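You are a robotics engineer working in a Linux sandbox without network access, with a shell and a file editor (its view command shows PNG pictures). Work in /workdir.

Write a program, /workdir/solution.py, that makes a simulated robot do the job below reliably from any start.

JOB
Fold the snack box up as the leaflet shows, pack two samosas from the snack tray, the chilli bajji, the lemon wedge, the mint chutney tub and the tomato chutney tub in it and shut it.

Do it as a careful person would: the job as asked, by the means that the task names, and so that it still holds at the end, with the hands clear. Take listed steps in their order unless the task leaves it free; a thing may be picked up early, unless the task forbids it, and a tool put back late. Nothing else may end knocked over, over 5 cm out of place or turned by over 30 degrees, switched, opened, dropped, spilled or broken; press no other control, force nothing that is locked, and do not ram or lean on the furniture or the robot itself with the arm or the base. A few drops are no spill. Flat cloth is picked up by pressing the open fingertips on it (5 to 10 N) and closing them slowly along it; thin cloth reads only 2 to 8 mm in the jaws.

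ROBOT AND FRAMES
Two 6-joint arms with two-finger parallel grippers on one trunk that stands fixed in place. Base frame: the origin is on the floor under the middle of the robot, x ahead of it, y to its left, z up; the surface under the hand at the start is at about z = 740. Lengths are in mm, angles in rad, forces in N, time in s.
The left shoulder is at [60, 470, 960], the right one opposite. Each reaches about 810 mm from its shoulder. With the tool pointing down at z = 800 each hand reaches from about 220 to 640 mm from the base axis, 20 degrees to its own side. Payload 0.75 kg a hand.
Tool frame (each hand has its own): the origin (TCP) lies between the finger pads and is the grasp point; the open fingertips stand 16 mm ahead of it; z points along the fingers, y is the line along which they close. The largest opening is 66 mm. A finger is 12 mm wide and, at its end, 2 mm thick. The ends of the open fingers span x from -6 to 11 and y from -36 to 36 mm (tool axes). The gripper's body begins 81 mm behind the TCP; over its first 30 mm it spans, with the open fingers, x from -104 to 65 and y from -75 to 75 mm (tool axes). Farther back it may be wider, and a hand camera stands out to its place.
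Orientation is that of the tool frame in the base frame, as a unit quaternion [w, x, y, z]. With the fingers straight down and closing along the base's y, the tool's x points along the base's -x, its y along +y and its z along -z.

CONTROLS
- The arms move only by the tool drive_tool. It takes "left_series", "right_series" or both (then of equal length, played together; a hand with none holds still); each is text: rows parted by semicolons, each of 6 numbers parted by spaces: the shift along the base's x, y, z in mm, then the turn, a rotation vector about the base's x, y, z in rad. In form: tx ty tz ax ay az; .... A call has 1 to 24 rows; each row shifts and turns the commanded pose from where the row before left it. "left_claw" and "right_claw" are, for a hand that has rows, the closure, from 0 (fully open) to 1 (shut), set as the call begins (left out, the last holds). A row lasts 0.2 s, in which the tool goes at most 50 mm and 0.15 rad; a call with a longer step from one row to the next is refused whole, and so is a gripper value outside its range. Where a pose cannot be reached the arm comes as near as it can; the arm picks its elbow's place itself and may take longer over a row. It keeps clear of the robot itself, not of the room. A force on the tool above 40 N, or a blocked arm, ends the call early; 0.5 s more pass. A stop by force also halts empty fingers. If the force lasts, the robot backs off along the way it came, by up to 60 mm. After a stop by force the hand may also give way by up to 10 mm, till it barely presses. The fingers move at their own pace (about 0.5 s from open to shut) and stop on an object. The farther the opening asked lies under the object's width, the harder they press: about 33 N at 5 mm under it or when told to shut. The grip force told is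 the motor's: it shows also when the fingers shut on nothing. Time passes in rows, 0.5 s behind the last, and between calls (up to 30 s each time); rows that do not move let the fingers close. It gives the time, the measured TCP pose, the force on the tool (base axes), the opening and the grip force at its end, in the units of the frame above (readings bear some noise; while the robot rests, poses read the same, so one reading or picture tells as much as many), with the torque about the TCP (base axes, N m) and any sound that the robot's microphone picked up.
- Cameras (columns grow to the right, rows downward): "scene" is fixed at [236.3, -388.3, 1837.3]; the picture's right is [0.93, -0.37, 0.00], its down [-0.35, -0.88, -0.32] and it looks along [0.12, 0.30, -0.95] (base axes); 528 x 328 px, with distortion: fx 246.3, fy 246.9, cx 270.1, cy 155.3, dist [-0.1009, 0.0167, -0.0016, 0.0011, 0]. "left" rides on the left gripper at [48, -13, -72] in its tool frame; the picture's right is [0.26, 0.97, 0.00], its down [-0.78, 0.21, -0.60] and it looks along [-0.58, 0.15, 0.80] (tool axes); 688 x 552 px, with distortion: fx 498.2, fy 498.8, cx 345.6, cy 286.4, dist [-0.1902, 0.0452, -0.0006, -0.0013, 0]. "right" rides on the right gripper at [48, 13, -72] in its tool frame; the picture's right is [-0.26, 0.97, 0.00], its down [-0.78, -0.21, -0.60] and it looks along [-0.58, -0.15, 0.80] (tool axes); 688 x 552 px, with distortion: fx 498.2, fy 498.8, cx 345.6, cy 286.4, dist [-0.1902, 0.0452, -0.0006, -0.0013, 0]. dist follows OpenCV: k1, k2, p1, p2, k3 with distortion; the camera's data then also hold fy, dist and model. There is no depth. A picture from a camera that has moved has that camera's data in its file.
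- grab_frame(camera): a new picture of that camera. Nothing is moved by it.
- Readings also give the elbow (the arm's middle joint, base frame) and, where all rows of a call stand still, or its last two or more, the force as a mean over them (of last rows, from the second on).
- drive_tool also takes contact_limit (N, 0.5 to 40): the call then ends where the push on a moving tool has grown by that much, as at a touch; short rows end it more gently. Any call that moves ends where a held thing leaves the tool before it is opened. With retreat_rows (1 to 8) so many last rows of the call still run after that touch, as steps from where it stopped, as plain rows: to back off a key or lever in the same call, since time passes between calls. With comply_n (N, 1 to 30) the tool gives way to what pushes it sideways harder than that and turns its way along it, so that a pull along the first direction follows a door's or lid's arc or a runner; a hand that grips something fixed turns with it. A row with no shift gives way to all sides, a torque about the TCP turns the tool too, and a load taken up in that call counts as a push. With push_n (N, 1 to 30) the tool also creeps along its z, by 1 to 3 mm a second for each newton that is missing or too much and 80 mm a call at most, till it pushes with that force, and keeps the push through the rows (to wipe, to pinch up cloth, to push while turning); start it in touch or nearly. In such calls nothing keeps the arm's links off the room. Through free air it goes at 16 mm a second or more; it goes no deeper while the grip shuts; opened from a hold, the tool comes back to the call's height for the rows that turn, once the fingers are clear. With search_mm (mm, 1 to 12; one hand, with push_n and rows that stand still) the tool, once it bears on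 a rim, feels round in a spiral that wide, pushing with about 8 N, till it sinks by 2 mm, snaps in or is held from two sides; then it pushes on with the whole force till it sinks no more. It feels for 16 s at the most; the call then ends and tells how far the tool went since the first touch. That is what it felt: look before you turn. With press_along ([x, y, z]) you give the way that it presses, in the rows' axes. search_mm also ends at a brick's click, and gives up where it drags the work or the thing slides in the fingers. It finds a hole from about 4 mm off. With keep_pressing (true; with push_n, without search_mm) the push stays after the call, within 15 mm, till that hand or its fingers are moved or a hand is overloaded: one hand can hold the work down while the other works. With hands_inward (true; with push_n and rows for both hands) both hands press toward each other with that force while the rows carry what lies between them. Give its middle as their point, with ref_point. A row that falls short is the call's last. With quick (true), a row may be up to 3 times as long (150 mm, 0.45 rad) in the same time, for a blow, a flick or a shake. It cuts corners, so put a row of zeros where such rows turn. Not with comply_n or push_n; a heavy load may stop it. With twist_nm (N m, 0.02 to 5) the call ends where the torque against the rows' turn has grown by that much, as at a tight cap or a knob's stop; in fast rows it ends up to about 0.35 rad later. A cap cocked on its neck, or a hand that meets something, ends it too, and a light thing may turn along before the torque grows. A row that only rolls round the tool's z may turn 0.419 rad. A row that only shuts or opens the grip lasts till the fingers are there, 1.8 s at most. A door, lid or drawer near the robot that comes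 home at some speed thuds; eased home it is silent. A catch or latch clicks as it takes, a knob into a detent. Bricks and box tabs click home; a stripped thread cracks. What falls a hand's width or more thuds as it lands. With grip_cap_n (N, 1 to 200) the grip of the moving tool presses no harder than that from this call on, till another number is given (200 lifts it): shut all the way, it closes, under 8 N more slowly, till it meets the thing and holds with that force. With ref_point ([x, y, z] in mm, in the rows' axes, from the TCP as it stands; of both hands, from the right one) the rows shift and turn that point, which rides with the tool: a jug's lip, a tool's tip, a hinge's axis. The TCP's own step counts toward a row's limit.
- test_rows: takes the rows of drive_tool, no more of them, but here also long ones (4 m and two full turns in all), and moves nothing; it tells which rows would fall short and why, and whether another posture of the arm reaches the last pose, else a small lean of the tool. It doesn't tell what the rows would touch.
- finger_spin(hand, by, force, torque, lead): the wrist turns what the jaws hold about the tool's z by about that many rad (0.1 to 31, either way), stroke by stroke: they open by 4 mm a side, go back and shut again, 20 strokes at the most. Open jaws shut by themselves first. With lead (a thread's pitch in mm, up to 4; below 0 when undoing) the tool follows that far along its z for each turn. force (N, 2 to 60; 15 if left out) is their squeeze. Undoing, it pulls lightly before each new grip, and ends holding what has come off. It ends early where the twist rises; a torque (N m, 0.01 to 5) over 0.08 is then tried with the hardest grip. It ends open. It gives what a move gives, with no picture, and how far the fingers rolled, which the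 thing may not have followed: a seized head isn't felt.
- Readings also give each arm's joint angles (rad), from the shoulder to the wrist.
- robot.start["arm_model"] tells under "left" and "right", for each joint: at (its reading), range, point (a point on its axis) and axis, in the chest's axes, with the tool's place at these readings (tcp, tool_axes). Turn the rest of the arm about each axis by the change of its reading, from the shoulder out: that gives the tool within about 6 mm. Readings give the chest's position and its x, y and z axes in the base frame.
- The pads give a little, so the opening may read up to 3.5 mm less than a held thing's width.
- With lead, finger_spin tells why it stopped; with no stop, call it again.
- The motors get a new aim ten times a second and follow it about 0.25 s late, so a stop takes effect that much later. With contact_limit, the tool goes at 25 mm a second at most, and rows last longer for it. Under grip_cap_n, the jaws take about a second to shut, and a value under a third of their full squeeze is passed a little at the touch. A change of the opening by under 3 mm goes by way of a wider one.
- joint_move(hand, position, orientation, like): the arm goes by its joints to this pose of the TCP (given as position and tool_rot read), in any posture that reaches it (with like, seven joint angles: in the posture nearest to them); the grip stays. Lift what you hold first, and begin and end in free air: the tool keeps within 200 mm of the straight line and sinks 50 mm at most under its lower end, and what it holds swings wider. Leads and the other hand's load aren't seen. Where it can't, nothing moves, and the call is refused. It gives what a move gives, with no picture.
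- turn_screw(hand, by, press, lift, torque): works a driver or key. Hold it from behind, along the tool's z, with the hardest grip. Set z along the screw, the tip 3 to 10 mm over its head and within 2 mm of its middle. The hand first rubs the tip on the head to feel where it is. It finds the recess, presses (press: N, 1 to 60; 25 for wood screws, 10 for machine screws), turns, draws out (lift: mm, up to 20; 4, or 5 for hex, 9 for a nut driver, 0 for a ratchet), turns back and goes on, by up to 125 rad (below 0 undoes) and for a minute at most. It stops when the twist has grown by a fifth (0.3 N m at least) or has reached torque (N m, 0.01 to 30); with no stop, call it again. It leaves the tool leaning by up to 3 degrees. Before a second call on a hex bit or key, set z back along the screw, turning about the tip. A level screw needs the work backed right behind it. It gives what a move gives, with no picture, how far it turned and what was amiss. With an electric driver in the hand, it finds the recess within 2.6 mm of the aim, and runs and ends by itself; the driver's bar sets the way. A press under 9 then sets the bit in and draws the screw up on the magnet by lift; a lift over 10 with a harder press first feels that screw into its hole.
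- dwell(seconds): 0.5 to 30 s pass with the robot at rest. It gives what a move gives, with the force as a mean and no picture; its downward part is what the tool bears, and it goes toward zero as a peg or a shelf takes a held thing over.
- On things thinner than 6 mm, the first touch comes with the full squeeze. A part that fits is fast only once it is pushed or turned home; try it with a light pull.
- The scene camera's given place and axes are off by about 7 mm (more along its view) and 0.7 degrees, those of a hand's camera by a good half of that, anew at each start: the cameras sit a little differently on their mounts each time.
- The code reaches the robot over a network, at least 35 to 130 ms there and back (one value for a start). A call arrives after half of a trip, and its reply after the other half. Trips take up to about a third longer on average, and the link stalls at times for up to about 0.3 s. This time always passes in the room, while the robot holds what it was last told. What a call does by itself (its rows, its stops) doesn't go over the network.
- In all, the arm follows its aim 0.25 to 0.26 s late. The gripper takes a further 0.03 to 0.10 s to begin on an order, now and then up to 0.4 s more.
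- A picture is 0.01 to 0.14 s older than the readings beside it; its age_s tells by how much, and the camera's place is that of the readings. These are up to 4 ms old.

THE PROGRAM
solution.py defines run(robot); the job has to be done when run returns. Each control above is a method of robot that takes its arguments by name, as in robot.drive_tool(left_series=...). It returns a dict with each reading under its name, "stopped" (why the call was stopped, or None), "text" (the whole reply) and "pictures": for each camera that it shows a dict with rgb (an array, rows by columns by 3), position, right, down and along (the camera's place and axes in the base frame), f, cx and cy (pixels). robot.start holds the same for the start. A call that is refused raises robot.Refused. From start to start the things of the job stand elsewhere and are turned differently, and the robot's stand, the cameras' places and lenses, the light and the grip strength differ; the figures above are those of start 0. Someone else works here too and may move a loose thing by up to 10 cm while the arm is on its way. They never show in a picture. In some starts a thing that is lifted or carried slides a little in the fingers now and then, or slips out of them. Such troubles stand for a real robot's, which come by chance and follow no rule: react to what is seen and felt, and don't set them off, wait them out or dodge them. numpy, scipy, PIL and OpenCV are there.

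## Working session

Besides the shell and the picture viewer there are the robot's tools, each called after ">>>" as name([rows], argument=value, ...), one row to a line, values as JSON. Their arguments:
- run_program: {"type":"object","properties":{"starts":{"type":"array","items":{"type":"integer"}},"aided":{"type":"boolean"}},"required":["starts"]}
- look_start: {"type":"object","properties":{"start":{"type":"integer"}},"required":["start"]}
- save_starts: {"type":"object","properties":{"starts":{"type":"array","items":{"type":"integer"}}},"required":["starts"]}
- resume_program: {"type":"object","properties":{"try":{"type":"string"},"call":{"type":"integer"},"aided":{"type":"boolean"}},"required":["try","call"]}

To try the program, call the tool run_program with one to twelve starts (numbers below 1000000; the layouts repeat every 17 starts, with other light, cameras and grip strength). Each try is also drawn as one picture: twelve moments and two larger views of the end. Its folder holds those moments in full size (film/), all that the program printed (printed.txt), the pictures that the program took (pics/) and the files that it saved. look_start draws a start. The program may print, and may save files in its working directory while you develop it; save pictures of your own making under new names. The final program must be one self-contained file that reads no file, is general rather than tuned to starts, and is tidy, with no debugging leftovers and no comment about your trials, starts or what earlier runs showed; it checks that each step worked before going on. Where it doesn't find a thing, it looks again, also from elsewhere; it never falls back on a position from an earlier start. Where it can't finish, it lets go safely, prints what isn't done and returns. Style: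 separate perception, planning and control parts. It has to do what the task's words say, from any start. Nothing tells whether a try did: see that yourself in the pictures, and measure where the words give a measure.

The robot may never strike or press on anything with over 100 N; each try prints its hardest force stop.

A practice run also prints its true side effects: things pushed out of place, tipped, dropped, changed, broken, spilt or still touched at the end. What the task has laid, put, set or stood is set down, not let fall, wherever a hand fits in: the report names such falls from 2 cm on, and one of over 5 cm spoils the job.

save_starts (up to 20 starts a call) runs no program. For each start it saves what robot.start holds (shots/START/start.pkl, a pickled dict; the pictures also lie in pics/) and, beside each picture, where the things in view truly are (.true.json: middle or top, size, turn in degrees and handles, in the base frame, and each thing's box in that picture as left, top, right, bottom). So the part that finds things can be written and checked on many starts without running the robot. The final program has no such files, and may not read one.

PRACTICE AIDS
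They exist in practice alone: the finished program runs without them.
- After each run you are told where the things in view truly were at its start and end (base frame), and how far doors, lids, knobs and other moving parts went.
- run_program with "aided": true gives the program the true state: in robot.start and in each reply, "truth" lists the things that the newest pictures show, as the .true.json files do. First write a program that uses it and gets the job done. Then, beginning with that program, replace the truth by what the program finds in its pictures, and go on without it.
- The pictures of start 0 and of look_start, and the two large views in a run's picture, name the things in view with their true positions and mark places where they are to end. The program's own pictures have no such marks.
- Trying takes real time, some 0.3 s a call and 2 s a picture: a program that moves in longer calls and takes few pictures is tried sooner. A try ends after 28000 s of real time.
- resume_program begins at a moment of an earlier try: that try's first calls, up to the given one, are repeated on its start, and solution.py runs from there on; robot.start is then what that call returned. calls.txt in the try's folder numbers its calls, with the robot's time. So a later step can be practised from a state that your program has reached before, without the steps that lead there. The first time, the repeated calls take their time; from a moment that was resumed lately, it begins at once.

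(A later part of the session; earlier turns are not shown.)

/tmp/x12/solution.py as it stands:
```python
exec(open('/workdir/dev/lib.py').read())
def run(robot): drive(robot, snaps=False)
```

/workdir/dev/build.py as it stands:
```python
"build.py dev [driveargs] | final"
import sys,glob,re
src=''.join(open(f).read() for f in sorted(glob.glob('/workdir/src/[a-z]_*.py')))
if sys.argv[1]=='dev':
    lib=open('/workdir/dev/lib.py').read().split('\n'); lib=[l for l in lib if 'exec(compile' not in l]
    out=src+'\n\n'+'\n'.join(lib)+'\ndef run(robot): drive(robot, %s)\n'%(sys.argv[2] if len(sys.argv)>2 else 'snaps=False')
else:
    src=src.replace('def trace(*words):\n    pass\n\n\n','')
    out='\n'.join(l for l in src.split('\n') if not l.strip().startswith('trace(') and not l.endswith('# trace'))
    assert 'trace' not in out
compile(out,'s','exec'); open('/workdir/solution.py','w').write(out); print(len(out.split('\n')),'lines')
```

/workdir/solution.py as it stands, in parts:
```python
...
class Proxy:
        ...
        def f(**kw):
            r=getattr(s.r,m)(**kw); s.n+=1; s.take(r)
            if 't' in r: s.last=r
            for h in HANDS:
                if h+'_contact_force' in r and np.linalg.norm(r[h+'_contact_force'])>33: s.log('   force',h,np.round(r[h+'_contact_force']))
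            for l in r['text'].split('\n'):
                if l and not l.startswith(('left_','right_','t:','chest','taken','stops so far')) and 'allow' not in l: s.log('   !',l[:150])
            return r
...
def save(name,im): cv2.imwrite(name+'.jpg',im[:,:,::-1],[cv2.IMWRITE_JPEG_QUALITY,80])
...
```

```bash
cd /workdir; for s in 97 90 91; do echo == $s; awk '/STEP 6/{f=1} f' runs/076_start$s/dbg.txt | grep -v -e "stops so far" -e "best " | cut -c1-150 | head -36; grep TROUBLE runs/076_start$s/dbg.txt; done
```

```text
== 97
[183] ==== STEP 6 turn the inner wall down wall 764 cpu 15
[186] hold r [-60.   0.   6.] lag [ 0.5 -0.3 -1.8] ex [  1.  -0. -22.] w 0.0 sq 26
[188] look l 83/86 at 384 -8 92 err -0.2 0.1 -0.4 side+=83 | 
[191] turn l [162.  -1.  75.] lag [-0.2  0.8 -0.2] ex [0. 0. 0.] w 53.8 sq 0
[192] turn l [113.   0.  73.] lag [ 0.8 -0.3  0.2] ex [-0.  0. -0.] w 53.9 sq 0
[193] turn l [88. -0. 59.] lag [-1.5  0.   0.9] ex [-0.  0. -3.] w 53.3 sq 0
[194] turn l [86.  0. 50.] lag [-2.9 -0.   0.5] ex [ 0.  0. -6.] w 52.1 sq 0
[195] turn l [88.  1. 32.] lag [-6.  -0.9  6.1] ex [ 2.  1. -6.] w 51.1 sq 2
[196] turn l [88.  1. 25.] lag [-3.9 -1.2  2.4] ex [ 1. -1. -9.] w 44.4 sq 2
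[197] turn l [87.  1. 19.] lag [-1.  -1.3  1.7] ex [ 5.  1. -5.] w 35.5 sq 1
[198] turn l [86.  1. 13.] lag [ 1.5 -0.8 -1.4] ex [ 5.  1. -6.] w 33.4 sq 1
[200] doubled l [85.  2. 14.] lag [ 1.  -0.9 -1.7] ex [ 6.  0. -4.] w 26.6 sq 11
[202] doubled l [86.  2. 14.] lag [-0.9  0.1 -2.5] ex [ 4. -0. -6.] w 22.3 sq 15
[204] doubled l [88.  1. 15.] lag [-2.6  0.3 -2.8] ex [ 3. -1. -6.] w 16.5 sq 11
[206]    ! stopped in row 1 (left hand): the held thing left the tool; the commanded pose is now the measured one
[208]    ! heard: click, click
[209] doubled l [91.  0. 13.] lag [-2.6  1.1 -1. ] ex [-2. -1. -5.] w 12.0 sq 7
[214] look l 57/71 at 384 -8 92 err -1.2 0.2 -0.4 f=93 top=90 inner=90 side+=87 side-=86 | Rside=89 top=80 Lside=89 f=90 inner=99
[219] ==== STEP 7 press the inner wall's tabs home wall 868 cpu 16
[222] latch l [89.  1. 51.] lag [-0.2 -1.   0.1] ex [  1.   1. -26.] w 0.0 sq 26
[225] ==== END wall 895 cpu 16
== 90
[220] ==== STEP 6 turn the inner wall down wall 823 cpu 17
[223] hold r [-61.   1.   4.] lag [ 1.4 -1.1 -0.4] ex [  1.  -0. -19.] w 0.2 sq 20
[225] look l 82/88 at 385 24 89 err 4.0 1.7 -0.9  | 
[229] turn l [162.   1.  76.] lag [ 0.5 -0.7 -0.5] ex [ 0. -0. -1.] w 53.6 sq 0
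[230] turn l [113.   0.  73.] lag [ 1.3 -0.3 -0.3] ex [-0.  0. -1.] w 53.2 sq 0
[231] turn l [89. -0. 60.] lag [-2.4  0.   0.4] ex [-0.  0. -2.] w 53.3 sq 0
[232] turn l [85. -0. 50.] lag [-1.5  0.3  0.3] ex [ 1.  0. -6.] w 52.0 sq 0
[233] turn l [87. -0. 38.] lag [-4.8  0.2  0.3] ex [ -0.  -1. -13.] w 49.9 sq 1
[234] turn l [89.  1. 23.] lag [-5.3 -0.6  4. ] ex [ 1. -1. -8.] w 44.6 sq 1
[235] turn l [88.  1. 19.] lag [-1.9 -1.2  1.4] ex [ 4.  0. -5.] w 35.8 sq 1
[236] turn l [86.  1. 13.] lag [ 1.  -0.9 -0.7] ex [ 3. -0. -6.] w 33.6 sq 2
[238] doubled l [85.  2. 13.] lag [ 1.2 -0.8 -1.3] ex [ 5. -0. -4.] w 26.4 sq 11
[240] doubled l [86.  1. 14.] lag [-0.4  0.3 -1.8] ex [ 5. -1. -4.] w 22.1 sq 11
[242] doubled l [88.  1. 14.] lag [-2.7  0.4 -2.4] ex [ 4. -1. -4.] w 17.2 sq 10
[244]    ! stopped in row 1 (left hand): the held thing left the tool; the commanded pose is now the measured one
[245]    ! heard: click, click
[247] doubled l [96. -4. 10.] lag [-7.6  4.9  2. ] ex [ 2.  1. -3.] w 12.6 sq 3
[252] look l 96/100 at 385 25 89 err -0.6 -0.4 -0.9 f=90 top=90 inner=90 side+=85 side-=88 | top=82 Rside=89 Lside=89 f=90 inner=98
[257] ==== STEP 7 press the inner wall's tabs home wall 919 cpu 18
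[261] latch l [90.  2. 51.] lag [-1.2 -1.7  0.5] ex [ -0.  -1. -27.] w 0.0 sq 21
[264] ==== END wall 949 cpu 18
== 91
[177] ==== STEP 6 turn the inner wall down wall 746 cpu 19
[180] hold r [-61.  -1.   5.] lag [ 1.   0.6 -0.9] ex [  1.  -0. -21.] w 0.2 sq 26
[182] look l 65/69 at 376 19 88 err 1.3 1.0 -0.1 inner=11 | 
[186] turn l [162.  -1.  75.] lag [-0.3  0.6 -0.4] ex [1. 1. 1.] w 54.0 sq 0
[187] turn l [113.  -0.  73.] lag [1.1 0.4 0.4] ex [1. 1. 1.] w 53.5 sq 0
[188] turn l [90. -0. 59.] lag [-2.7  0.3  0.6] ex [ 0.  1. -2.] w 53.7 sq 0
[189] turn l [86. -1. 49.] lag [-2.5  0.6  0.8] ex [ 1.  1. -4.] w 51.8 sq 0
[190] turn l [88. -0. 37.] lag [-5.8  0.2  1.3] ex [  1.   0. -11.] w 50.6 sq 0
[191] turn l [90.  0. 24.] lag [-5.6 -0.1  2.8] ex [ 2.  0. -8.] w 45.0 sq 1
[192] turn l [88.  0. 20.] lag [-2.2 -0.3  1.1] ex [ 3.  1. -6.] w 36.1 sq 1
[193] turn l [87.  0. 13.] lag [ 0.5 -0.  -0.8] ex [ 5.  1. -5.] w 33.6 sq 1
[195] doubled l [86.  1. 13.] lag [ 0.9 -0.7 -1.3] ex [ 6.  1. -3.] w 26.3 sq 7
[197] doubled l [87.  0. 13.] lag [-0.8  0.3 -1.6] ex [ 5. -0. -5.] w 21.3 sq 10
[199]    ! stopped in row 1 (left hand): the held thing left the tool; the commanded pose is now the measured one
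[201]    ! stopped (left hand): the held thing left the tool; the commanded pose is now the measured one
[205] doubled l [92. -1. 12.] lag [-5.1  1.7 -0.5] ex [ 3. -0. -5.] w 15.2 sq 2
[207]    ! stopped in row 1 (left hand): the held thing left the tool; the commanded pose is now the measured one
[208]    ! stopped (left hand): the held thing left the tool; the commanded pose is now the measured one
[212] doubled l [91. -2. 13.] lag [ 0.7  0.5 -0.9] ex [ 1.  1. -2.] w 11.4 sq 4
[214] doubled l [91. -2. 13.] lag [ 0.2 -0.3 -0.9] ex [-0. -1. -3.] w 10.5 sq 20
[216] eased l [91. -2. 12.] lag [ 0.1  0.1 -0.2] ex [  1.   0. -11.] w 10.4 sq 19
[218] eased l [91. -2. 12.] lag [ 0.1  0.1 -0.1] ex [  0.   0. -11.] w 10.5 sq 14
[220] eased l [91. -2. 11.] lag [0.2 0.2 1. ] ex [ 2.  1. -9.] w 10.7 sq 7
[221]    ! heard: click, click
[222] eased l [91. -1.  8.] lag [-0.1 -0.7  3.5] ex [ 2.  1. -7.] w 11.3 sq 5
[227] look l 57/63 at 376 19 88 err 2.1 2.1 0.9 f=91 top=90 inner=90 side+=87 side-=86 | Rside=89 top=79 Lside=89 f=90 inner=100
[232] ==== STEP 7 press the inner wall's tabs home wall 893 cpu 20
[235] latch l [89.  2. 50.] lag [-0.1 -1.9  0.5] ex [  2.   1. -25.] w 0.0 sq 26
[238] ==== END wall 921 cpu 20
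```

```bash
cd /workdir; python dev/build.py final; cmp solution.py dev/final_v2.py && echo same; awk 'length>120' solution.py | wc -l; python -m pyflakes solution.py 2>&1 | head; grep -n "trace\|truth\|pickle\|snap\|start [0-9]" solution.py
```

```text
2947 lines
same
0
python3.13: No module named pyflakes
```

>>> run_program(starts=[108,92,93,94,95,96,102,105,106,107,114,118])

```text
start 108: the program ran to its end; ended at 1275 s after 549 calls; force stops 0; side effects: none; picture: runs/077_start108/film.png
truly, at the start (base frame, mm): snack box middle [332.0, 39.0, 741.0], turned 174.0 degrees; samosa middle [391.0, 365.0, 762.0], turned -40.0 degrees; snack box inside top [332.0, 37.0, 743.0], turned 174.0 degrees; samosa middle [333.0, 399.0, 762.0], turned -100.0 degrees; chilli bajji middle [490.0, 386.0, 756.0], turned -10.0 degrees; lemon wedge middle [485.0, 329.0, 755.0], turned 0.0 degrees; mint chutney tub middle [263.0, -388.0, 755.0], turned -67.0 degrees; tomato chutney tub middle [377.0, -389.0, 755.0], turned -102.0 degrees; snack box back wall middle [319.0, -81.0, 741.0], turned to -0.0 degrees (shut 90.0, open 0.0); snack box right back ear middle [200.0, -68.0, 741.0], turned to 0.0 degrees (shut 90.0, open 0.0); snack box right side middle [212.0, 52.0, 741.0], turned to 0.0 degrees (shut 90.0, open 0.0); snack tray middle [421.0, 369.0, 746.0], turned -100.0 degrees; snack box lid middle [307.0, -196.0, 741.0], turned to 0.0 degrees (shut 90.0, open 0.0); snack box inner wall middle [351.0, 213.0, 741.0], turned to 0.0 degrees (shut 90.0, open 0.0); snack box right lid wing middle [196.0, -188.0, 741.0], turned to 0.0 degrees (shut 90.0, open 0.0); snack box wall top middle [348.0, 186.0, 741.0], turned to -0.0 degrees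 (shut 90.0, open 0.0)
truly, at the end (base frame, mm): snack box inside top [382.0, 14.0, 743.0], turned 174.0 degrees; snack tray middle [421.0, 366.0, 746.0], turned -102.0 degrees; snack box wall top middle [391.0, 109.0, 790.0], turned to 90.4 degrees (shut 90.0, open 0.0); snack box front wall middle [391.0, 112.0, 766.0], turned to 89.4 degrees (shut 90.0, open 0.0); snack box inner wall middle [391.0, 105.0, 766.0], turned to 88.8 degrees (shut 90.0, open 0.0); snack box lid flap middle [390.0, 100.0, 765.0], turned to 85.6 degrees (shut 90.0, open 0.0); snack box back wall middle [372.0, -82.0, 766.0], turned to 87.5 degrees (shut 90.0, open 0.0); snack box right side middle [286.0, 25.0, 766.0], turned to 89.5 degrees (shut 90.0, open 0.0); snack box right lid wing middle [292.0, 20.0, 768.0], turned to 96.2 degrees (shut 90.0, open 0.0); snack box lid middle [381.0, 9.0, 787.0], turned to 94.1 degrees (shut 90.0, open 0.0)
truly, parts that move: snack box back wall turns from 90 (shut) to 0 (open) degrees: -0 at the start, -1.9 to 90.5 on the way, 87.5 at the end; snack box right back ear turns from 90 (shut) to 0 (open) degrees: 0 at the start, -20 to 148.6 on the way, 89.4 at the end; snack box right side turns from 90 (shut) to 0 (open) degrees: 0 at the start, 0 to 143.3 on the way, 89.5 at the end; snack box lid turns from 90 (shut) to 0 (open) degrees: 0 at the start, -1 to 94.1 on the way, 94.1 at the end; snack box inner wall turns from 90 (shut) to 0 (open) degrees: 0 at the start, 0 to 102.6 on the way, 88.8 at the end; snack box right lid wing turns from 90 (shut) to 0 (open) degrees: 0 at the start, 0 to 166.3 on the way, 96.2 at the end; snack box wall top turns from 90 (shut) to 0 (open) degrees: -0 at the start, -0.1 to 97.7 on the way, 90.4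 at the end; snack box lid flap turns from 90 (shut) to 0 (open) degrees: 0 at the start, -26.7 to 101.5 on the way, 85.6 at the end
The box is folded, packed and shut.

start 92: the program ran to its end; ended at 1338 s after 550 calls; force stops 0; side effects: none; picture: runs/077_start92/film.png
truly, at the start (base frame, mm): snack box middle [359.0, -87.0, 741.0], turned -161.0 degrees; samosa middle [406.0, 247.0, 762.0], turned -28.0 degrees; snack box inside top [359.0, -88.0, 743.0], turned -161.0 degrees; samosa middle [456.0, 292.0, 762.0], turned 32.0 degrees; chilli bajji middle [467.0, 393.0, 756.0], turned 62.0 degrees; lemon wedge middle [519.0, 370.0, 755.0], turned 72.0 degrees; mint chutney tub middle [627.0, -444.0, 755.0], turned 63.0 degrees; tomato chutney tub middle [336.0, -577.0, 755.0], turned -10.0 degrees; snack box right side middle [245.0, -126.0, 741.0], turned to 0.0 degrees (shut 90.0, open 0.0); snack box back wall middle [398.0, -201.0, 741.0], turned to -0.0 degrees (shut 90.0, open 0.0); snack box front wall middle [320.0, 28.0, 741.0], turned to -0.0 degrees (shut 90.0, open 0.0); snack box right back ear middle [284.0, -239.0, 741.0], turned to 0.0 degrees (shut 90.0, open 0.0); snack box left side middle [473.0, -47.0, 741.0], turned to 0.0 degrees (shut 90.0, open 0.0); snack box wall top middle [311.0, 54.0, 741.0], turned to -0.0 degrees (shut 90.0, open 0.0); snack box inner wall middle [302.0, 79.0, 741.0], turned to 0.0 degrees (shut 90.0, open 0.0); snack box right front ear middle [205.0, -10.0, 741.0], turned to -0.0 degrees (shut 90.0, open 0.0)
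truly, at the end (base frame, mm): snack box middle [384.0, 13.0, 741.0], turned 178.0 degrees; snack box inside top [384.0, 12.0, 743.0], turned 178.0 degrees; snack tray middle [458.0, 324.0, 746.0], turned -27.0 degrees; snack box wall top middle [387.0, 107.0, 789.0], turned to 91.2 degrees (shut 90.0, open 0.0); snack box front wall middle [387.0, 110.0, 766.0], turned to 89.4 degrees (shut 90.0, open 0.0); snack box inner wall middle [387.0, 103.0, 766.0], turned to 87.9 degrees (shut 90.0, open 0.0); snack box lid flap middle [387.0, 98.0, 765.0], turned to 85.7 degrees (shut 90.0, open 0.0); snack box back wall middle [382.0, -84.0, 766.0], turned to 87.5 degrees (shut 90.0, open 0.0)
truly, parts that move: snack box right side turns from 90 (shut) to 0 (open) degrees: 0 at the start, 0 to 143.8 on the way, 89.3 at the end; snack box back wall turns from 90 (shut) to 0 (open) degrees: -0 at the start, -1.9 to 90.5 on the way, 87.5 at the end; snack box front wall turns from 90 (shut) to 0 (open) degrees: -0 at the start, -0 to 90.6 on the way, 89.4 at the end; snack box right back ear turns from 90 (shut) to 0 (open) degrees: 0 at the start, -21.5 to 150.5 on the way, 89.4 at the end; snack box left side turns from 90 (shut) to 0 (open) degrees: 0 at the start, 0 to 139.7 on the way, 91.1 at the end; snack box wall top turns from 90 (shut) to 0 (open) degrees: -0 at the start, -0.1 to 97.9 on the way, 91.2 at the end; snack box inner wall turns from 90 (shut) to 0 (open) degrees: 0 at the start, 0 to 102.7 on the way, 87.9 at the end; snack box right front ear turns from 90 (shut) to 0 (open) degrees: -0 at the start, -8.7 to 149 on the way, 89.6 at the end
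The box is folded, packed and shut.

start 93: the program ran to its end; ended at 1235 s after 520 calls; force stops 0; side effects: none; picture: runs/077_start93/film.png
truly, at the start (base frame, mm): snack box middle [422.0, 31.0, 741.0], turned 177.0 degrees; samosa middle [569.0, 425.0, 762.0], turned 92.0 degrees; snack box inside top [422.0, 29.0, 743.0], turned 177.0 degrees; samosa middle [505.0, 446.0, 762.0], turned 152.0 degrees; chilli bajji middle [412.0, 405.0, 756.0], turned -178.0 degrees; lemon wedge middle [405.0, 462.0, 755.0], turned -168.0 degrees; mint chutney tub middle [642.0, -427.0, 755.0], turned 151.0 degrees; tomato chutney tub middle [315.0, -388.0, 755.0], turned 179.0 degrees; snack tray middle [476.0, 436.0, 746.0], turned 92.0 degrees; snack box right back ear middle [295.0, -83.0, 741.0], turned to 0.0 degrees (shut 90.0, open 0.0); snack box right side middle [301.0, 37.0, 741.0], turned to 0.0 degrees (shut 90.0, open 0.0); snack box back wall middle [415.0, -90.0, 741.0], turned to -0.0 degrees (shut 90.0, open 0.0); snack box right lid wing middle [298.0, -203.0, 741.0], turned to 0.0 degrees (shut 90.0, open 0.0); snack box inner wall middle [431.0, 206.0, 741.0], turned to 0.0 degrees (shut 90.0, open 0.0); snack box lid middle [409.0, -205.0, 741.0], turned to 0.0 degrees (shut 90.0, open 0.0); snack box wall top middle [430.0, 179.0, 741.0], turned to -0.0 degrees (shut 90.0, open 0.0)
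truly, at the end (base frame, mm): snack tray middle [476.0, 438.0, 746.0], turned 93.0 degrees; snack box wall top middle [393.0, 108.0, 790.0], turned to 90.4 degrees (shut 90.0, open 0.0); snack box front wall middle [393.0, 111.0, 766.0], turned to 89.4 degrees (shut 90.0, open 0.0); snack box inner wall middle [393.0, 104.0, 766.0], turned to 88.7 degrees (shut 90.0, open 0.0); snack box lid flap middle [393.0, 100.0, 766.0], turned to 85.9 degrees (shut 90.0, open 0.0); snack box back wall middle [398.0, -83.0, 766.0], turned to 87.5 degrees (shut 90.0, open 0.0)
truly, parts that move: snack box right back ear turns from 90 (shut) to 0 (open) degrees: 0 at the start, -19 to 149.8 on the way, 89.4 at the end; snack box right side turns from 90 (shut) to 0 (open) degrees: 0 at the start, 0 to 142.9 on the way, 89.2 at the end; snack box back wall turns from 90 (shut) to 0 (open) degrees: -0 at the start, -1.6 to 90.5 on the way, 87.5 at the end; snack box right lid wing turns from 90 (shut) to 0 (open) degrees: 0 at the start, 0 to 171.9 on the way, 97.1 at the end; snack box inner wall turns from 90 (shut) to 0 (open) degrees: 0 at the start, 0 to 109.6 on the way, 88.7 at the end; snack box lid turns from 90 (shut) to 0 (open) degrees: 0 at the start, -1 to 93.8 on the way, 93.8 at the end; snack box wall top turns from 90 (shut) to 0 (open) degrees: -0 at the start, -0.1 to 97.7 on the way, 90.4 at the end; snack box lid flap turns from 90 (shut) to 0 (open) degrees: 0 at the start, -27.1 to 103.8 on the way, 85.9 at the end
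The box is folded, packed and shut.

start 94: the program ran to its end; ended at 1377 s after 550 calls; force stops 0; side effects: none; picture: runs/077_start94/film.png
truly, at the start (base frame, mm): snack box middle [362.0, -20.0, 741.0], turned 165.0 degrees; samosa middle [375.0, 367.0, 762.0], turned -128.0 degrees; snack box inside top [361.0, -22.0, 743.0], turned 165.0 degrees; samosa middle [406.0, 426.0, 762.0], turned 172.0 degrees; chilli bajji middle [400.0, 268.0, 756.0], turned -98.0 degrees; lemon wedge middle [342.0, 271.0, 755.0], turned -88.0 degrees; mint chutney tub middle [549.0, -372.0, 755.0], turned -14.0 degrees; tomato chutney tub middle [376.0, -478.0, 755.0], turned -30.0 degrees; snack box back wall middle [329.0, -137.0, 741.0], turned to -0.0 degrees (shut 90.0, open 0.0); snack box right back ear middle [214.0, -104.0, 741.0], turned to 0.0 degrees (shut 90.0, open 0.0); snack box left back ear middle [446.0, -168.0, 741.0], turned to 0.0 degrees (shut 90.0, open 0.0); snack box lid middle [299.0, -248.0, 741.0], turned to 0.0 degrees (shut 90.0, open 0.0); snack box right side middle [245.0, 12.0, 741.0], turned to 0.0 degrees (shut 90.0, open 0.0); snack box left side middle [478.0, -53.0, 741.0], turned to 0.0 degrees (shut 90.0, open 0.0); snack box inner wall middle [408.0, 148.0, 741.0], turned to 0.0 degrees (shut 90.0, open 0.0); snack box right lid wing middle [191.0, -222.0, 741.0], turned to 0.0 degrees (shut 90.0, open 0.0)
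truly, at the end (base frame, mm): snack box middle [385.0, 20.0, 741.0], turned -180.0 degrees; snack box inside top [385.0, 18.0, 743.0], turned -180.0 degrees; snack tray middle [384.0, 333.0, 746.0], turned 172.0 degrees; snack box wall top middle [385.0, 114.0, 790.0], turned to 89.8 degrees (shut 90.0, open 0.0); snack box front wall middle [385.0, 117.0, 766.0], turned to 89.4 degrees (shut 90.0, open 0.0); snack box inner wall middle [385.0, 110.0, 766.0], turned to 89.3 degrees (shut 90.0, open 0.0); snack box lid flap middle [385.0, 105.0, 764.0], turned to 85.5 degrees (shut 90.0, open 0.0); snack box back wall middle [386.0, -77.0, 766.0], turned to 87.5 degrees (shut 90.0, open 0.0); snack box lid middle [385.0, 13.0, 787.0], turned to 94.2 degrees (shut 90.0, open 0.0)
truly, parts that move: snack box back wall turns from 90 (shut) to 0 (open) degrees: -0 at the start, -1.9 to 90.5 on the way, 87.5 at the end; snack box right back ear turns from 90 (shut) to 0 (open) degrees: 0 at the start, -17 to 150 on the way, 89.4 at the end; snack box left back ear turns from 90 (shut) to 0 (open) degrees: 0 at the start, -9.5 to 148 on the way, 89.5 at the end; snack box lid turns from 90 (shut) to 0 (open) degrees: 0 at the start, -1 to 94.2 on the way, 94.2 at the end; snack box right side turns from 90 (shut) to 0 (open) degrees: 0 at the start, 0 to 142.2 on the way, 89.1 at the end; snack box left side turns from 90 (shut) to 0 (open) degrees: 0 at the start, 0 to 139.1 on the way, 91 at the end; snack box inner wall turns from 90 (shut) to 0 (open) degrees: 0 at the start, 0 to 108.9 on the way, 89.3 at the end; snack box right lid wing turns from 90 (shut) to 0 (open) degrees: 0 at the start, 0 to 171.1 on the way, 100.8 at the end
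The box is folded, packed and shut.

start 95: the program ran to its end; ended at 1201 s after 497 calls; force stops 0; side effects: none; picture: runs/077_start95/film.png
truly, at the start (base frame, mm): snack box middle [419.0, 44.0, 741.0], turned -176.0 degrees; samosa middle [577.0, 458.0, 762.0], turned -146.0 degrees; snack box inside top [419.0, 43.0, 743.0], turned -176.0 degrees; samosa middle [594.0, 393.0, 762.0], turned -86.0 degrees; chilli bajji middle [678.0, 337.0, 756.0], turned -56.0 degrees; lemon wedge middle [634.0, 300.0, 755.0], turned -46.0 degrees; mint chutney tub middle [360.0, -512.0, 755.0], turned -71.0 degrees; tomato chutney tub middle [368.0, -385.0, 755.0], turned 74.0 degrees; snack box right back ear middle [307.0, -84.0, 741.0], turned to 0.0 degrees (shut 90.0, open 0.0); snack box right side middle [299.0, 36.0, 741.0], turned to 0.0 degrees (shut 90.0, open 0.0); snack box right lid wing middle [325.0, -202.0, 741.0], turned to 0.0 degrees (shut 90.0, open 0.0); snack box back wall middle [428.0, -76.0, 741.0], turned to -0.0 degrees (shut 90.0, open 0.0); snack box lid middle [435.0, -192.0, 741.0], turned to 0.0 degrees (shut 90.0, open 0.0); snack box right front ear middle [291.0, 158.0, 741.0], turned to -0.0 degrees (shut 90.0, open 0.0); snack box left back ear middle [548.0, -68.0, 741.0], turned to 0.0 degrees (shut 90.0, open 0.0); snack box front wall middle [411.0, 165.0, 741.0], turned to -0.0 degrees (shut 90.0, open 0.0)
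truly, at the end (base frame, mm): snack box middle [368.0, 20.0, 741.0], turned 174.0 degrees; snack box inside top [367.0, 18.0, 743.0], turned 174.0 degrees; snack box wall top middle [377.0, 113.0, 789.0], turned to 91.2 degrees (shut 90.0, open 0.0); snack box front wall middle [377.0, 116.0, 766.0], turned to 89.4 degrees (shut 90.0, open 0.0); snack box inner wall middle [377.0, 109.0, 766.0], turned to 88.0 degrees (shut 90.0, open 0.0); snack box lid flap middle [376.0, 104.0, 764.0], turned to 85.5 degrees (shut 90.0, open 0.0); snack tray middle [620.0, 371.0, 746.0], turned -145.0 degrees; snack box back wall middle [358.0, -78.0, 766.0], turned to 87.5 degrees (shut 90.0, open 0.0); snack box right side middle [271.0, 29.0, 766.0], turned to 89.5 degrees (shut 90.0, open 0.0); snack box right lid wing middle [278.0, 24.0, 768.0], turned to 97.3 degrees (shut 90.0, open 0.0); snack box lid middle [367.0, 12.0, 787.0], turned to 94.2 degrees (shut 90.0, open 0.0)
truly, parts that move: snack box right back ear turns from 90 (shut) to 0 (open) degrees: 0 at the start, -13.9 to 149.6 on the way, 89.4 at the end; snack box right side turns from 90 (shut) to 0 (open) degrees: 0 at the start, 0 to 141.2 on the way, 89.5 at the end; snack box right lid wing turns from 90 (shut) to 0 (open) degrees: 0 at the start, 0 to 164.4 on the way, 97.3 at the end; snack box back wall turns from 90 (shut) to 0 (open) degrees: -0 at the start, -1 to 90.5 on the way, 87.5 at the end; snack box lid turns from 90 (shut) to 0 (open) degrees: 0 at the start, -1 to 94.2 on the way, 94.2 at the end; snack box right front ear turns from 90 (shut) to 0 (open) degrees: -0 at the start, -0.7 to 147.7 on the way, 89.6 at the end; snack box left back ear turns from 90 (shut) to 0 (open) degrees: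 0 at the start, -9.1 to 149.5 on the way, 89.4 at the end; snack box front wall turns from 90 (shut) to 0 (open) degrees: -0 at the start, -0 to 89.6 on the way, 89.4 at the end
The box is folded, packed and shut.

start 96: the program ran to its end; ended at 1226 s after 492 calls; force stops 0; side effects: none; picture: runs/077_start96/film.png
truly, at the start (base frame, mm): snack box middle [472.0, -16.0, 741.0], turned 179.0 degrees; samosa middle [528.0, 332.0, 762.0], turned 45.0 degrees; snack box inside top [472.0, -18.0, 743.0], turned 179.0 degrees; samosa middle [499.0, 393.0, 762.0], turned 105.0 degrees; chilli bajji middle [405.0, 432.0, 756.0], turned 135.0 degrees; lemon wedge middle [442.0, 476.0, 755.0], turned 145.0 degrees; mint chutney tub middle [418.0, -469.0, 755.0], turned 57.0 degrees; tomato chutney tub middle [658.0, -376.0, 755.0], turned -22.0 degrees; snack box inner wall middle [476.0, 159.0, 741.0], turned to 0.0 degrees (shut 90.0, open 0.0); snack box right side middle [352.0, -14.0, 741.0], turned to 0.0 degrees (shut 90.0, open 0.0); snack box wall top middle [475.0, 132.0, 741.0], turned to -0.0 degrees (shut 90.0, open 0.0); snack box right back ear middle [350.0, -134.0, 741.0], turned to 0.0 degrees (shut 90.0, open 0.0); snack box front wall middle [475.0, 105.0, 741.0], turned to -0.0 degrees (shut 90.0, open 0.0); snack box right front ear middle [354.0, 109.0, 741.0], turned to -0.0 degrees (shut 90.0, open 0.0); snack box back wall middle [470.0, -137.0, 741.0], turned to -0.0 degrees (shut 90.0, open 0.0); snack tray middle [472.0, 407.0, 746.0], turned 45.0 degrees
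truly, at the end (base frame, mm): snack box middle [398.0, 14.0, 741.0], turned -180.0 degrees; snack box inside top [398.0, 12.0, 743.0], turned -180.0 degrees; snack tray middle [473.0, 407.0, 746.0], turned 47.0 degrees; snack box wall top middle [398.0, 108.0, 790.0], turned to 89.6 degrees (shut 90.0, open 0.0); snack box front wall middle [398.0, 111.0, 766.0], turned to 89.4 degrees (shut 90.0, open 0.0); snack box inner wall middle [398.0, 104.0, 766.0], turned to 89.5 degrees (shut 90.0, open 0.0); snack box lid flap middle [398.0, 99.0, 765.0], turned to 85.7 degrees (shut 90.0, open 0.0); snack box back wall middle [399.0, -84.0, 766.0], turned to 87.5 degrees (shut 90.0, open 0.0)
truly, parts that move: snack box inner wall turns from 90 (shut) to 0 (open) degrees: 0 at the start, 0 to 107.5 on the way, 89.5 at the end; snack box right side turns from 90 (shut) to 0 (open) degrees: 0 at the start, 0 to 142.1 on the way, 89.1 at the end; snack box wall top turns from 90 (shut) to 0 (open) degrees: -0 at the start, -0.1 to 98.2 on the way, 89.6 at the end; snack box right back ear turns from 90 (shut) to 0 (open) degrees: 0 at the start, -16.8 to 150.2 on the way, 89.4 at the end; snack box front wall turns from 90 (shut) to 0 (open) degrees: -0 at the start, -0 to 90.6 on the way, 89.4 at the end; snack box right front ear turns from 90 (shut) to 0 (open) degrees: -0 at the start, -4.5 to 148.6 on the way, 89.6 at the end; snack box back wall turns from 90 (shut) to 0 (open) degrees: -0 at the start, -1.3 to 90.5 on the way, 87.5 at the end; snack box right lid wing turns from 90 (shut) to 0 (open) degrees: 0 at the start, 0 to 166 on the way, 99 at the end
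The box is folded, packed and shut.

start 102: the program ran to its end; ended at 1292 s after 544 calls; force stops 0; side effects: none; picture: runs/077_start102/film.png
truly, at the start (base frame, mm): snack box middle [461.0, 15.0, 741.0], turned 158.0 degrees; samosa middle [375.0, 326.0, 762.0], turned -34.0 degrees; snack box inside top [460.0, 13.0, 743.0], turned 158.0 degrees; samosa middle [430.0, 365.0, 762.0], turned 26.0 degrees; chilli bajji middle [450.0, 465.0, 756.0], turned 56.0 degrees; lemon wedge middle [500.0, 437.0, 755.0], turned 66.0 degrees; mint chutney tub middle [421.0, -384.0, 755.0], turned 104.0 degrees; tomato chutney tub middle [470.0, -486.0, 755.0], turned 14.0 degrees; snack box right back ear middle [304.0, -50.0, 741.0], turned to 0.0 degrees (shut 90.0, open 0.0); snack box back wall middle [415.0, -97.0, 741.0], turned to -0.0 degrees (shut 90.0, open 0.0); snack box right side middle [349.0, 61.0, 741.0], turned to 0.0 degrees (shut 90.0, open 0.0); snack box right lid wing middle [267.0, -164.0, 741.0], turned to 0.0 degrees (shut 90.0, open 0.0); snack box lid middle [370.0, -204.0, 741.0], turned to 0.0 degrees (shut 90.0, open 0.0); snack box right front ear middle [396.0, 174.0, 741.0], turned to -0.0 degrees (shut 90.0, open 0.0); snack box left back ear middle [526.0, -142.0, 741.0], turned to 0.0 degrees (shut 90.0, open 0.0); snack box left lid wing middle [472.0, -249.0, 741.0], turned to 0.0 degrees (shut 90.0, open 0.0)
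truly, at the end (base frame, mm): snack box inside top [386.0, 12.0, 743.0], turned 179.0 degrees; snack tray middle [440.0, 393.0, 746.0], turned -34.0 degrees; snack box wall top middle [387.0, 107.0, 790.0], turned to 89.7 degrees (shut 90.0, open 0.0); snack box front wall middle [387.0, 111.0, 766.0], turned to 89.4 degrees (shut 90.0, open 0.0); snack box inner wall middle [387.0, 103.0, 766.0], turned to 89.5 degrees (shut 90.0, open 0.0); snack box lid flap middle [387.0, 99.0, 764.0], turned to 85.5 degrees (shut 90.0, open 0.0); snack box back wall middle [385.0, -84.0, 766.0], turned to 87.5 degrees (shut 90.0, open 0.0)
truly, parts that move: snack box right back ear turns from 90 (shut) to 0 (open) degrees: 0 at the start, -14.9 to 149.8 on the way, 89.4 at the end; snack box back wall turns from 90 (shut) to 0 (open) degrees: -0 at the start, -1.6 to 88.2 on the way, 87.5 at the end; snack box right side turns from 90 (shut) to 0 (open) degrees: 0 at the start, 0 to 141.7 on the way, 89.1 at the end; snack box right lid wing turns from 90 (shut) to 0 (open) degrees: 0 at the start, 0 to 172 on the way, 99 at the end; snack box lid turns from 90 (shut) to 0 (open) degrees: 0 at the start, -1 to 94.2 on the way, 94.2 at the end; snack box right front ear turns from 90 (shut) to 0 (open) degrees: -0 at the start, -0.7 to 149.7 on the way, 89.6 at the end; snack box left back ear turns from 90 (shut) to 0 (open) degrees: 0 at the start, -9.4 to 147.4 on the way, 89.5 at the end; snack box left lid wing turns from 90 (shut) to 0 (open) degrees: 0 at the start, 0 to 165.1 on the way, 95.5 at the end
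The box is folded, packed and shut.

start 105: the program ran to its end; ended at 1708 s after 718 calls; force stops 0; side effects: none; picture: runs/077_start105/film.png
truly, at the start (base frame, mm): snack box middle [429.0, -191.0, 741.0], turned 29.0 degrees; samosa middle [325.0, 375.0, 762.0], turned -99.0 degrees; snack box inside top [428.0, -189.0, 743.0], turned 29.0 degrees; samosa middle [324.0, 443.0, 762.0], turned -159.0 degrees; chilli bajji middle [395.0, 302.0, 756.0], turned -69.0 degrees; lemon wedge middle [343.0, 276.0, 755.0], turned -59.0 degrees; mint chutney tub middle [241.0, -328.0, 755.0], turned 162.0 degrees; tomato chutney tub middle [362.0, -452.0, 755.0], turned -133.0 degrees; snack box back wall middle [371.0, -85.0, 741.0], turned to -0.0 degrees (shut 90.0, open 0.0); snack box left side middle [323.0, -249.0, 741.0], turned to 0.0 degrees (shut 90.0, open 0.0); snack box left back ear middle [266.0, -143.0, 741.0], turned to 0.0 degrees (shut 90.0, open 0.0); snack box right side middle [535.0, -133.0, 741.0], turned to 0.0 degrees (shut 90.0, open 0.0); snack box right back ear middle [477.0, -28.0, 741.0], turned to 0.0 degrees (shut 90.0, open 0.0); snack box lid middle [316.0, 17.0, 741.0], turned to 0.0 degrees (shut 90.0, open 0.0); snack box front wall middle [487.0, -297.0, 741.0], turned to -0.0 degrees (shut 90.0, open 0.0); snack box lid flap middle [263.0, 114.0, 741.0], turned to 0.0 degrees (shut 90.0, open 0.0)
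truly, at the end (base frame, mm): snack box inside top [387.0, -15.0, 743.0], turned 178.0 degrees; snack tray middle [345.0, 342.0, 746.0], turned -159.0 degrees; snack box back wall middle [384.0, -111.0, 766.0], turned to 87.5 degrees (shut 90.0, open 0.0); snack box wall top middle [389.0, 80.0, 790.0], turned to 90.0 degrees (shut 90.0, open 0.0); snack box front wall middle [390.0, 83.0, 766.0], turned to 89.4 degrees (shut 90.0, open 0.0); snack box inner wall middle [389.0, 76.0, 766.0], turned to 89.2 degrees (shut 90.0, open 0.0); snack box lid flap middle [389.0, 72.0, 765.0], turned to 85.7 degrees (shut 90.0, open 0.0); snack box lid middle [387.0, -21.0, 787.0], turned to 94.0 degrees (shut 90.0, open 0.0)
truly, parts that move: snack box back wall turns from 90 (shut) to 0 (open) degrees: -0 at the start, -2 to 90.5 on the way, 87.5 at the end; snack box left side turns from 90 (shut) to 0 (open) degrees: 0 at the start, 0 to 139.2 on the way, 89.5 at the end; snack box left back ear turns from 90 (shut) to 0 (open) degrees: 0 at the start, -9.6 to 143 on the way, 89.4 at the end; snack box right side turns from 90 (shut) to 0 (open) degrees: 0 at the start, 0 to 142.9 on the way, 89.5 at the end; snack box right back ear turns from 90 (shut) to 0 (open) degrees: 0 at the start, -19 to 147.3 on the way, 89.4 at the end; snack box lid turns from 90 (shut) to 0 (open) degrees: 0 at the start, -1 to 94 on the way, 94 at the end; snack box front wall turns from 90 (shut) to 0 (open) degrees: -0 at the start, -0 to 90.6 on the way, 89.4 at the end; snack box lid flap turns from 90 (shut) to 0 (open) degrees: 0 at the start, -25.4 to 102.4 on the way, 85.7 at the end
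The box is folded, packed and shut.

start 106: the program ran to its end; ended at 1227 s after 503 calls; force stops 0; side effects: none; picture: runs/077_start106/film.png
truly, at the start (base frame, mm): snack box middle [380.0, -4.0, 741.0], turned 174.0 degrees; samosa middle [682.0, 363.0, 762.0], turned 165.0 degrees; snack box inside top [380.0, -6.0, 743.0], turned 174.0 degrees; samosa middle [749.0, 357.0, 762.0], turned 105.0 degrees; chilli bajji middle [601.0, 301.0, 756.0], turned -165.0 degrees; lemon wedge middle [581.0, 356.0, 755.0], turned -155.0 degrees; mint chutney tub middle [533.0, -470.0, 755.0], turned -131.0 degrees; tomato chutney tub middle [537.0, -384.0, 755.0], turned -121.0 degrees; snack box back wall middle [368.0, -125.0, 741.0], turned to -0.0 degrees (shut 90.0, open 0.0); snack box right back ear middle [248.0, -112.0, 741.0], turned to 0.0 degrees (shut 90.0, open 0.0); snack box lid middle [356.0, -239.0, 741.0], turned to 0.0 degrees (shut 90.0, open 0.0); snack box right side middle [260.0, 8.0, 741.0], turned to 0.0 degrees (shut 90.0, open 0.0); snack box right lid wing middle [246.0, -232.0, 741.0], turned to 0.0 degrees (shut 90.0, open 0.0); snack box left back ear middle [488.0, -136.0, 741.0], turned to 0.0 degrees (shut 90.0, open 0.0); snack box left lid wing middle [466.0, -254.0, 741.0], turned to 0.0 degrees (shut 90.0, open 0.0); snack box left side middle [500.0, -16.0, 741.0], turned to 0.0 degrees (shut 90.0, open 0.0)
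truly, at the end (base frame, mm): snack box inside top [383.0, 8.0, 743.0], turned 176.0 degrees; snack box wall top middle [390.0, 103.0, 790.0], turned to 89.4 degrees (shut 90.0, open 0.0); snack box front wall middle [390.0, 106.0, 766.0], turned to 89.4 degrees (shut 90.0, open 0.0); snack box lid flap middle [390.0, 94.0, 766.0], turned to 85.9 degrees (shut 90.0, open 0.0); snack box back wall middle [375.0, -88.0, 766.0], turned to 87.5 degrees (shut 90.0, open 0.0); snack tray middle [662.0, 346.0, 746.0], turned 105.0 degrees
truly, parts that move: snack box back wall turns from 90 (shut) to 0 (open) degrees: -0 at the start, -1.9 to 90.5 on the way, 87.5 at the end; snack box right back ear turns from 90 (shut) to 0 (open) degrees: 0 at the start, -9.4 to 150 on the way, 89.4 at the end; snack box lid turns from 90 (shut) to 0 (open) degrees: 0 at the start, -1 to 93.8 on the way, 93.8 at the end; snack box right side turns from 90 (shut) to 0 (open) degrees: 0 at the start, 0 to 139.1 on the way, 89.1 at the end; snack box right lid wing turns from 90 (shut) to 0 (open) degrees: 0 at the start, 0 to 166.1 on the way, 98.3 at the end; snack box left back ear turns from 90 (shut) to 0 (open) degrees: 0 at the start, -9 to 149.2 on the way, 89.5 at the end; snack box left lid wing turns from 90 (shut) to 0 (open) degrees: 0 at the start, 0 to 172 on the way, 95.9 at the end; snack box left side turns from 90 (shut) to 0 (open) degrees: 0 at the start, 0 to 138.9 on the way, 91.1 at the end
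The box is folded, packed and shut.

start 107: the program ran to its end; ended at 1279 s after 557 calls; force stops 0; side effects: none; picture: runs/077_start107/film.png
truly, at the start (base frame, mm): snack box middle [437.0, 62.0, 741.0], turned 176.0 degrees; samosa middle [574.0, 366.0, 762.0], turned 87.0 degrees; snack box inside top [437.0, 60.0, 743.0], turned 176.0 degrees; samosa middle [581.0, 299.0, 762.0], turned 27.0 degrees; chilli bajji middle [497.0, 433.0, 756.0], turned 117.0 degrees; lemon wedge middle [546.0, 463.0, 755.0], turned 127.0 degrees; mint chutney tub middle [377.0, -496.0, 755.0], turned -133.0 degrees; tomato chutney tub middle [276.0, -292.0, 755.0], turned 101.0 degrees; snack box inner wall middle [448.0, 237.0, 741.0], turned to 0.0 degrees (shut 90.0, open 0.0); snack box right back ear middle [309.0, -50.0, 741.0], turned to 0.0 degrees (shut 90.0, open 0.0); snack box wall top middle [446.0, 210.0, 741.0], turned to -0.0 degrees (shut 90.0, open 0.0); snack box front wall middle [445.0, 182.0, 741.0], turned to -0.0 degrees (shut 90.0, open 0.0); snack box right front ear middle [324.0, 192.0, 741.0], turned to -0.0 degrees (shut 90.0, open 0.0); snack box right lid wing middle [311.0, -170.0, 741.0], turned to 0.0 degrees (shut 90.0, open 0.0); snack box right side middle [316.0, 70.0, 741.0], turned to 0.0 degrees (shut 90.0, open 0.0); snack box back wall middle [429.0, -59.0, 741.0], turned to -0.0 degrees (shut 90.0, open 0.0)
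truly, at the end (base frame, mm): snack box middle [388.0, 25.0, 741.0], turned 179.0 degrees; snack box inside top [388.0, 24.0, 743.0], turned 179.0 degrees; snack tray middle [552.0, 386.0, 746.0], turned 28.0 degrees; snack box wall top middle [390.0, 119.0, 790.0], turned to 90.3 degrees (shut 90.0, open 0.0); snack box front wall middle [391.0, 122.0, 766.0], turned to 89.4 degrees (shut 90.0, open 0.0); snack box inner wall middle [390.0, 115.0, 766.0], turned to 88.9 degrees (shut 90.0, open 0.0); snack box lid flap middle [390.0, 111.0, 766.0], turned to 85.8 degrees (shut 90.0, open 0.0); snack box back wall middle [386.0, -72.0, 766.0], turned to 87.5 degrees (shut 90.0, open 0.0); snack box lid middle [388.0, 18.0, 787.0], turned to 93.8 degrees (shut 90.0, open 0.0); snack box right side middle [292.0, 28.0, 766.0], turned to 89.4 degrees (shut 90.0, open 0.0); snack box right lid wing middle [299.0, 23.0, 769.0], turned to 98.7 degrees (shut 90.0, open 0.0)
truly, parts that move: snack box inner wall turns from 90 (shut) to 0 (open) degrees: 0 at the start, 0 to 109.5 on the way, 88.9 at the end; snack box right back ear turns from 90 (shut) to 0 (open) degrees: 0 at the start, -12.9 to 149.8 on the way, 89.4 at the end; snack box wall top turns from 90 (shut) to 0 (open) degrees: -0 at the start, -0.1 to 98.2 on the way, 90.3 at the end; snack box front wall turns from 90 (shut) to 0 (open) degrees: -0 at the start, -0 to 90.6 on the way, 89.4 at the end; snack box right front ear turns from 90 (shut) to 0 (open) degrees: -0 at the start, -0.5 to 149 on the way, 89.6 at the end; snack box right lid wing turns from 90 (shut) to 0 (open) degrees: 0 at the start, 0 to 169.2 on the way, 98.7 at the end; snack box right side turns from 90 (shut) to 0 (open)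 degrees: 0 at the start, 0 to 140.7 on the way, 89.4 at the end; snack box back wall turns from 90 (shut) to 0 (open) degrees: -0 at the start, -1.6 to 90.5 on the way, 87.5 at the end
The box is folded, packed and shut.

start 114: the program ran to its end; ended at 1221 s after 523 calls; force stops 0; side effects: none; picture: runs/077_start114/film.png
truly, at the start (base frame, mm): snack box middle [392.0, -49.0, 741.0], turned 179.0 degrees; samosa middle [465.0, 308.0, 762.0], turned -105.0 degrees; snack box inside top [391.0, -51.0, 743.0], turned 179.0 degrees; samosa middle [520.0, 270.0, 762.0], turned -45.0 degrees; chilli bajji middle [621.0, 283.0, 756.0], turned -15.0 degrees; lemon wedge middle [611.0, 227.0, 755.0], turned -5.0 degrees; mint chutney tub middle [535.0, -433.0, 755.0], turned -118.0 degrees; tomato chutney tub middle [483.0, -553.0, 755.0], turned -14.0 degrees; snack box right back ear middle [269.0, -167.0, 741.0], turned to 0.0 degrees (shut 90.0, open 0.0); snack box back wall middle [390.0, -170.0, 741.0], turned to -0.0 degrees (shut 90.0, open 0.0); snack box right side middle [271.0, -47.0, 741.0], turned to 0.0 degrees (shut 90.0, open 0.0); snack box right lid wing middle [277.0, -287.0, 741.0], turned to 0.0 degrees (shut 90.0, open 0.0); snack box lid middle [388.0, -285.0, 741.0], turned to 0.0 degrees (shut 90.0, open 0.0); snack box left back ear middle [510.0, -171.0, 741.0], turned to 0.0 degrees (shut 90.0, open 0.0); snack box left side middle [512.0, -51.0, 741.0], turned to 0.0 degrees (shut 90.0, open 0.0); snack box right front ear middle [273.0, 75.0, 741.0], turned to -0.0 degrees (shut 90.0, open 0.0)
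truly, at the end (base frame, mm): snack box inside top [383.0, -8.0, 743.0], turned -179.0 degrees; snack tray middle [555.0, 270.0, 746.0], turned -105.0 degrees; snack box wall top middle [381.0, 87.0, 790.0], turned to 89.7 degrees (shut 90.0, open 0.0); snack box back wall middle [384.0, -104.0, 766.0], turned to 87.5 degrees (shut 90.0, open 0.0); snack box front wall middle [381.0, 90.0, 766.0], turned to 89.4 degrees (shut 90.0, open 0.0); snack box inner wall middle [382.0, 83.0, 766.0], turned to 89.4 degrees (shut 90.0, open 0.0); snack box lid flap middle [382.0, 79.0, 764.0], turned to 85.5 degrees (shut 90.0, open 0.0)
truly, parts that move: snack box right back ear turns from 90 (shut) to 0 (open) degrees: 0 at the start, -24.1 to 150 on the way, 89.4 at the end; snack box back wall turns from 90 (shut) to 0 (open) degrees: -0 at the start, -2 to 88.7 on the way, 87.5 at the end; snack box right side turns from 90 (shut) to 0 (open) degrees: 0 at the start, 0 to 144.8 on the way, 89.1 at the end; snack box right lid wing turns from 90 (shut) to 0 (open) degrees: 0 at the start, 0 to 169.4 on the way, 97 at the end; snack box lid turns from 90 (shut) to 0 (open) degrees: 0 at the start, -1 to 94.2 on the way, 94.2 at the end; snack box left back ear turns from 90 (shut) to 0 (open) degrees: 0 at the start, -8.9 to 148.9 on the way, 89.5 at the end; snack box left side turns from 90 (shut) to 0 (open) degrees: 0 at the start, 0 to 138.8 on the way, 90.8 at the end; snack box right front ear turns from 90 (shut) to 0 (open) degrees: -0 at the start, -10.3 to 149.9 on the way, 89.6 at the end
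The box is folded, packed and shut.

start 118: the program ran to its end; ended at 1418 s after 587 calls; force stops 0; side effects: none; picture: runs/077_start118/film.png
truly, at the start (base frame, mm): snack box middle [375.0, 76.0, 741.0], turned 176.0 degrees; samosa middle [508.0, 491.0, 762.0], turned -150.0 degrees; snack box inside top [375.0, 74.0, 743.0], turned 176.0 degrees; samosa middle [519.0, 424.0, 762.0], turned -90.0 degrees; chilli bajji middle [598.0, 361.0, 756.0], turned -60.0 degrees; lemon wedge middle [551.0, 329.0, 755.0], turned -51.0 degrees; mint chutney tub middle [327.0, -348.0, 755.0], turned -151.0 degrees; tomato chutney tub middle [338.0, -503.0, 755.0], turned 9.0 degrees; snack box inner wall middle [389.0, 250.0, 741.0], turned to 0.0 degrees (shut 90.0, open 0.0); snack box wall top middle [387.0, 223.0, 741.0], turned to -0.0 degrees (shut 90.0, open 0.0); snack box front wall middle [384.0, 196.0, 741.0], turned to -0.0 degrees (shut 90.0, open 0.0); snack box right back ear middle [246.0, -35.0, 741.0], turned to 0.0 degrees (shut 90.0, open 0.0); snack box right front ear middle [264.0, 207.0, 741.0], turned to -0.0 degrees (shut 90.0, open 0.0); snack box back wall middle [366.0, -45.0, 741.0], turned to -0.0 degrees (shut 90.0, open 0.0); snack box left front ear middle [505.0, 189.0, 741.0], turned to -0.0 degrees (shut 90.0, open 0.0); snack box right side middle [255.0, 85.0, 741.0], turned to 0.0 degrees (shut 90.0, open 0.0)
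truly, at the end (base frame, mm): snack box inside top [382.0, 16.0, 743.0], turned 180.0 degrees; snack tray middle [549.0, 403.0, 746.0], turned -151.0 degrees; snack box wall top middle [383.0, 111.0, 790.0], turned to 89.6 degrees (shut 90.0, open 0.0); snack box front wall middle [383.0, 115.0, 766.0], turned to 89.4 degrees (shut 90.0, open 0.0); snack box inner wall middle [383.0, 107.0, 766.0], turned to 89.6 degrees (shut 90.0, open 0.0); snack box lid flap middle [383.0, 103.0, 764.0], turned to 85.5 degrees (shut 90.0, open 0.0); snack box back wall middle [382.0, -80.0, 766.0], turned to 87.5 degrees (shut 90.0, open 0.0)
truly, parts that move: snack box inner wall turns from 90 (shut) to 0 (open) degrees: 0 at the start, 0 to 108.9 on the way, 89.6 at the end; snack box wall top turns from 90 (shut) to 0 (open) degrees: -0 at the start, -0.1 to 96.6 on the way, 89.6 at the end; snack box front wall turns from 90 (shut) to 0 (open) degrees: -0 at the start, -0 to 90.6 on the way, 89.4 at the end; snack box right back ear turns from 90 (shut) to 0 (open) degrees: 0 at the start, -12.1 to 150 on the way, 89.4 at the end; snack box right front ear turns from 90 (shut) to 0 (open) degrees: -0 at the start, -0.6 to 149.3 on the way, 89.6 at the end; snack box back wall turns from 90 (shut) to 0 (open) degrees: -0 at the start, -1.4 to 87.9 on the way, 87.5 at the end; snack box left front ear turns from 90 (shut) to 0 (open) degrees: -0 at the start, -9.9 to 147.9 on the way, 89.6 at the end; snack box right side turns from 90 (shut) to 0 (open) degrees: 0 at the start, 0 to 140.3 on the way, 89.5 at the end
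The box is folded, packed and shut.
```

```bash
cd /workdir; python - <<'E'
from PIL import Image, ImageDraw
import glob
S=[108,92,93,94,95,96,102,105,106,107,114,118]
for name,idx in (('a',-3),('b',-1)):
    W=Image.new('RGB',(4*460,3*369))
    for i,s in enumerate(S):
        fs=sorted(glob.glob('runs/077_start%d/pics/*.png'%s),key=lambda f:int(f.split('/')[-1].split('_')[0]))
        im=Image.open(fs[idx]).convert('RGB').resize((460,369)); ImageDraw.Draw(im).text((4,4),'%d %s'%(s,fs[idx].split('/')[-1]),fill=(255,255,0))
        W.paste(im,((i%4)*460,(i//4)*369))
    W.save('v/%s.png'%name)
E
for s in 108 92 93 94 95 96 102 105 106 107 114 118; do cmp solution.py runs/077_start$s/solution.py; echo $s scenes: $(ls runs/077_start$s/pics | grep scene.png | tr '\n' ' ') jm $(grep -c joint_move runs/077_start$s/calls.txt); done
```

```text
108 scenes: 000_scene.png 002_scene.png 067_scene.png 297_scene.png jm 12
92 scenes: 000_scene.png 002_scene.png 060_scene.png 084_scene.png jm 6
93 scenes: 000_scene.png 002_scene.png 043_scene.png jm 17
94 scenes: 000_scene.png 002_scene.png 045_scene.png jm 2
95 scenes: 000_scene.png 002_scene.png jm 13
96 scenes: 000_scene.png 002_scene.png 044_scene.png jm 0
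102 scenes: 000_scene.png 002_scene.png 066_scene.png jm 20
105 scenes: 000_scene.png 002_scene.png 108_scene.png 131_scene.png 155_scene.png 176_scene.png 196_scene.png 216_scene.png 236_scene.png 256_scene.png 451_scene.png 619_scene.png jm 6
106 scenes: 000_scene.png 002_scene.png 044_scene.png jm 0
107 scenes: 000_scene.png 002_scene.png 111_scene.png jm 8
114 scenes: 000_scene.png 002_scene.png 050_scene.png 274_scene.png jm 4
118 scenes: 000_scene.png 002_scene.png 045_scene.png 069_scene.png 092_scene.png 358_scene.png jm 0
```

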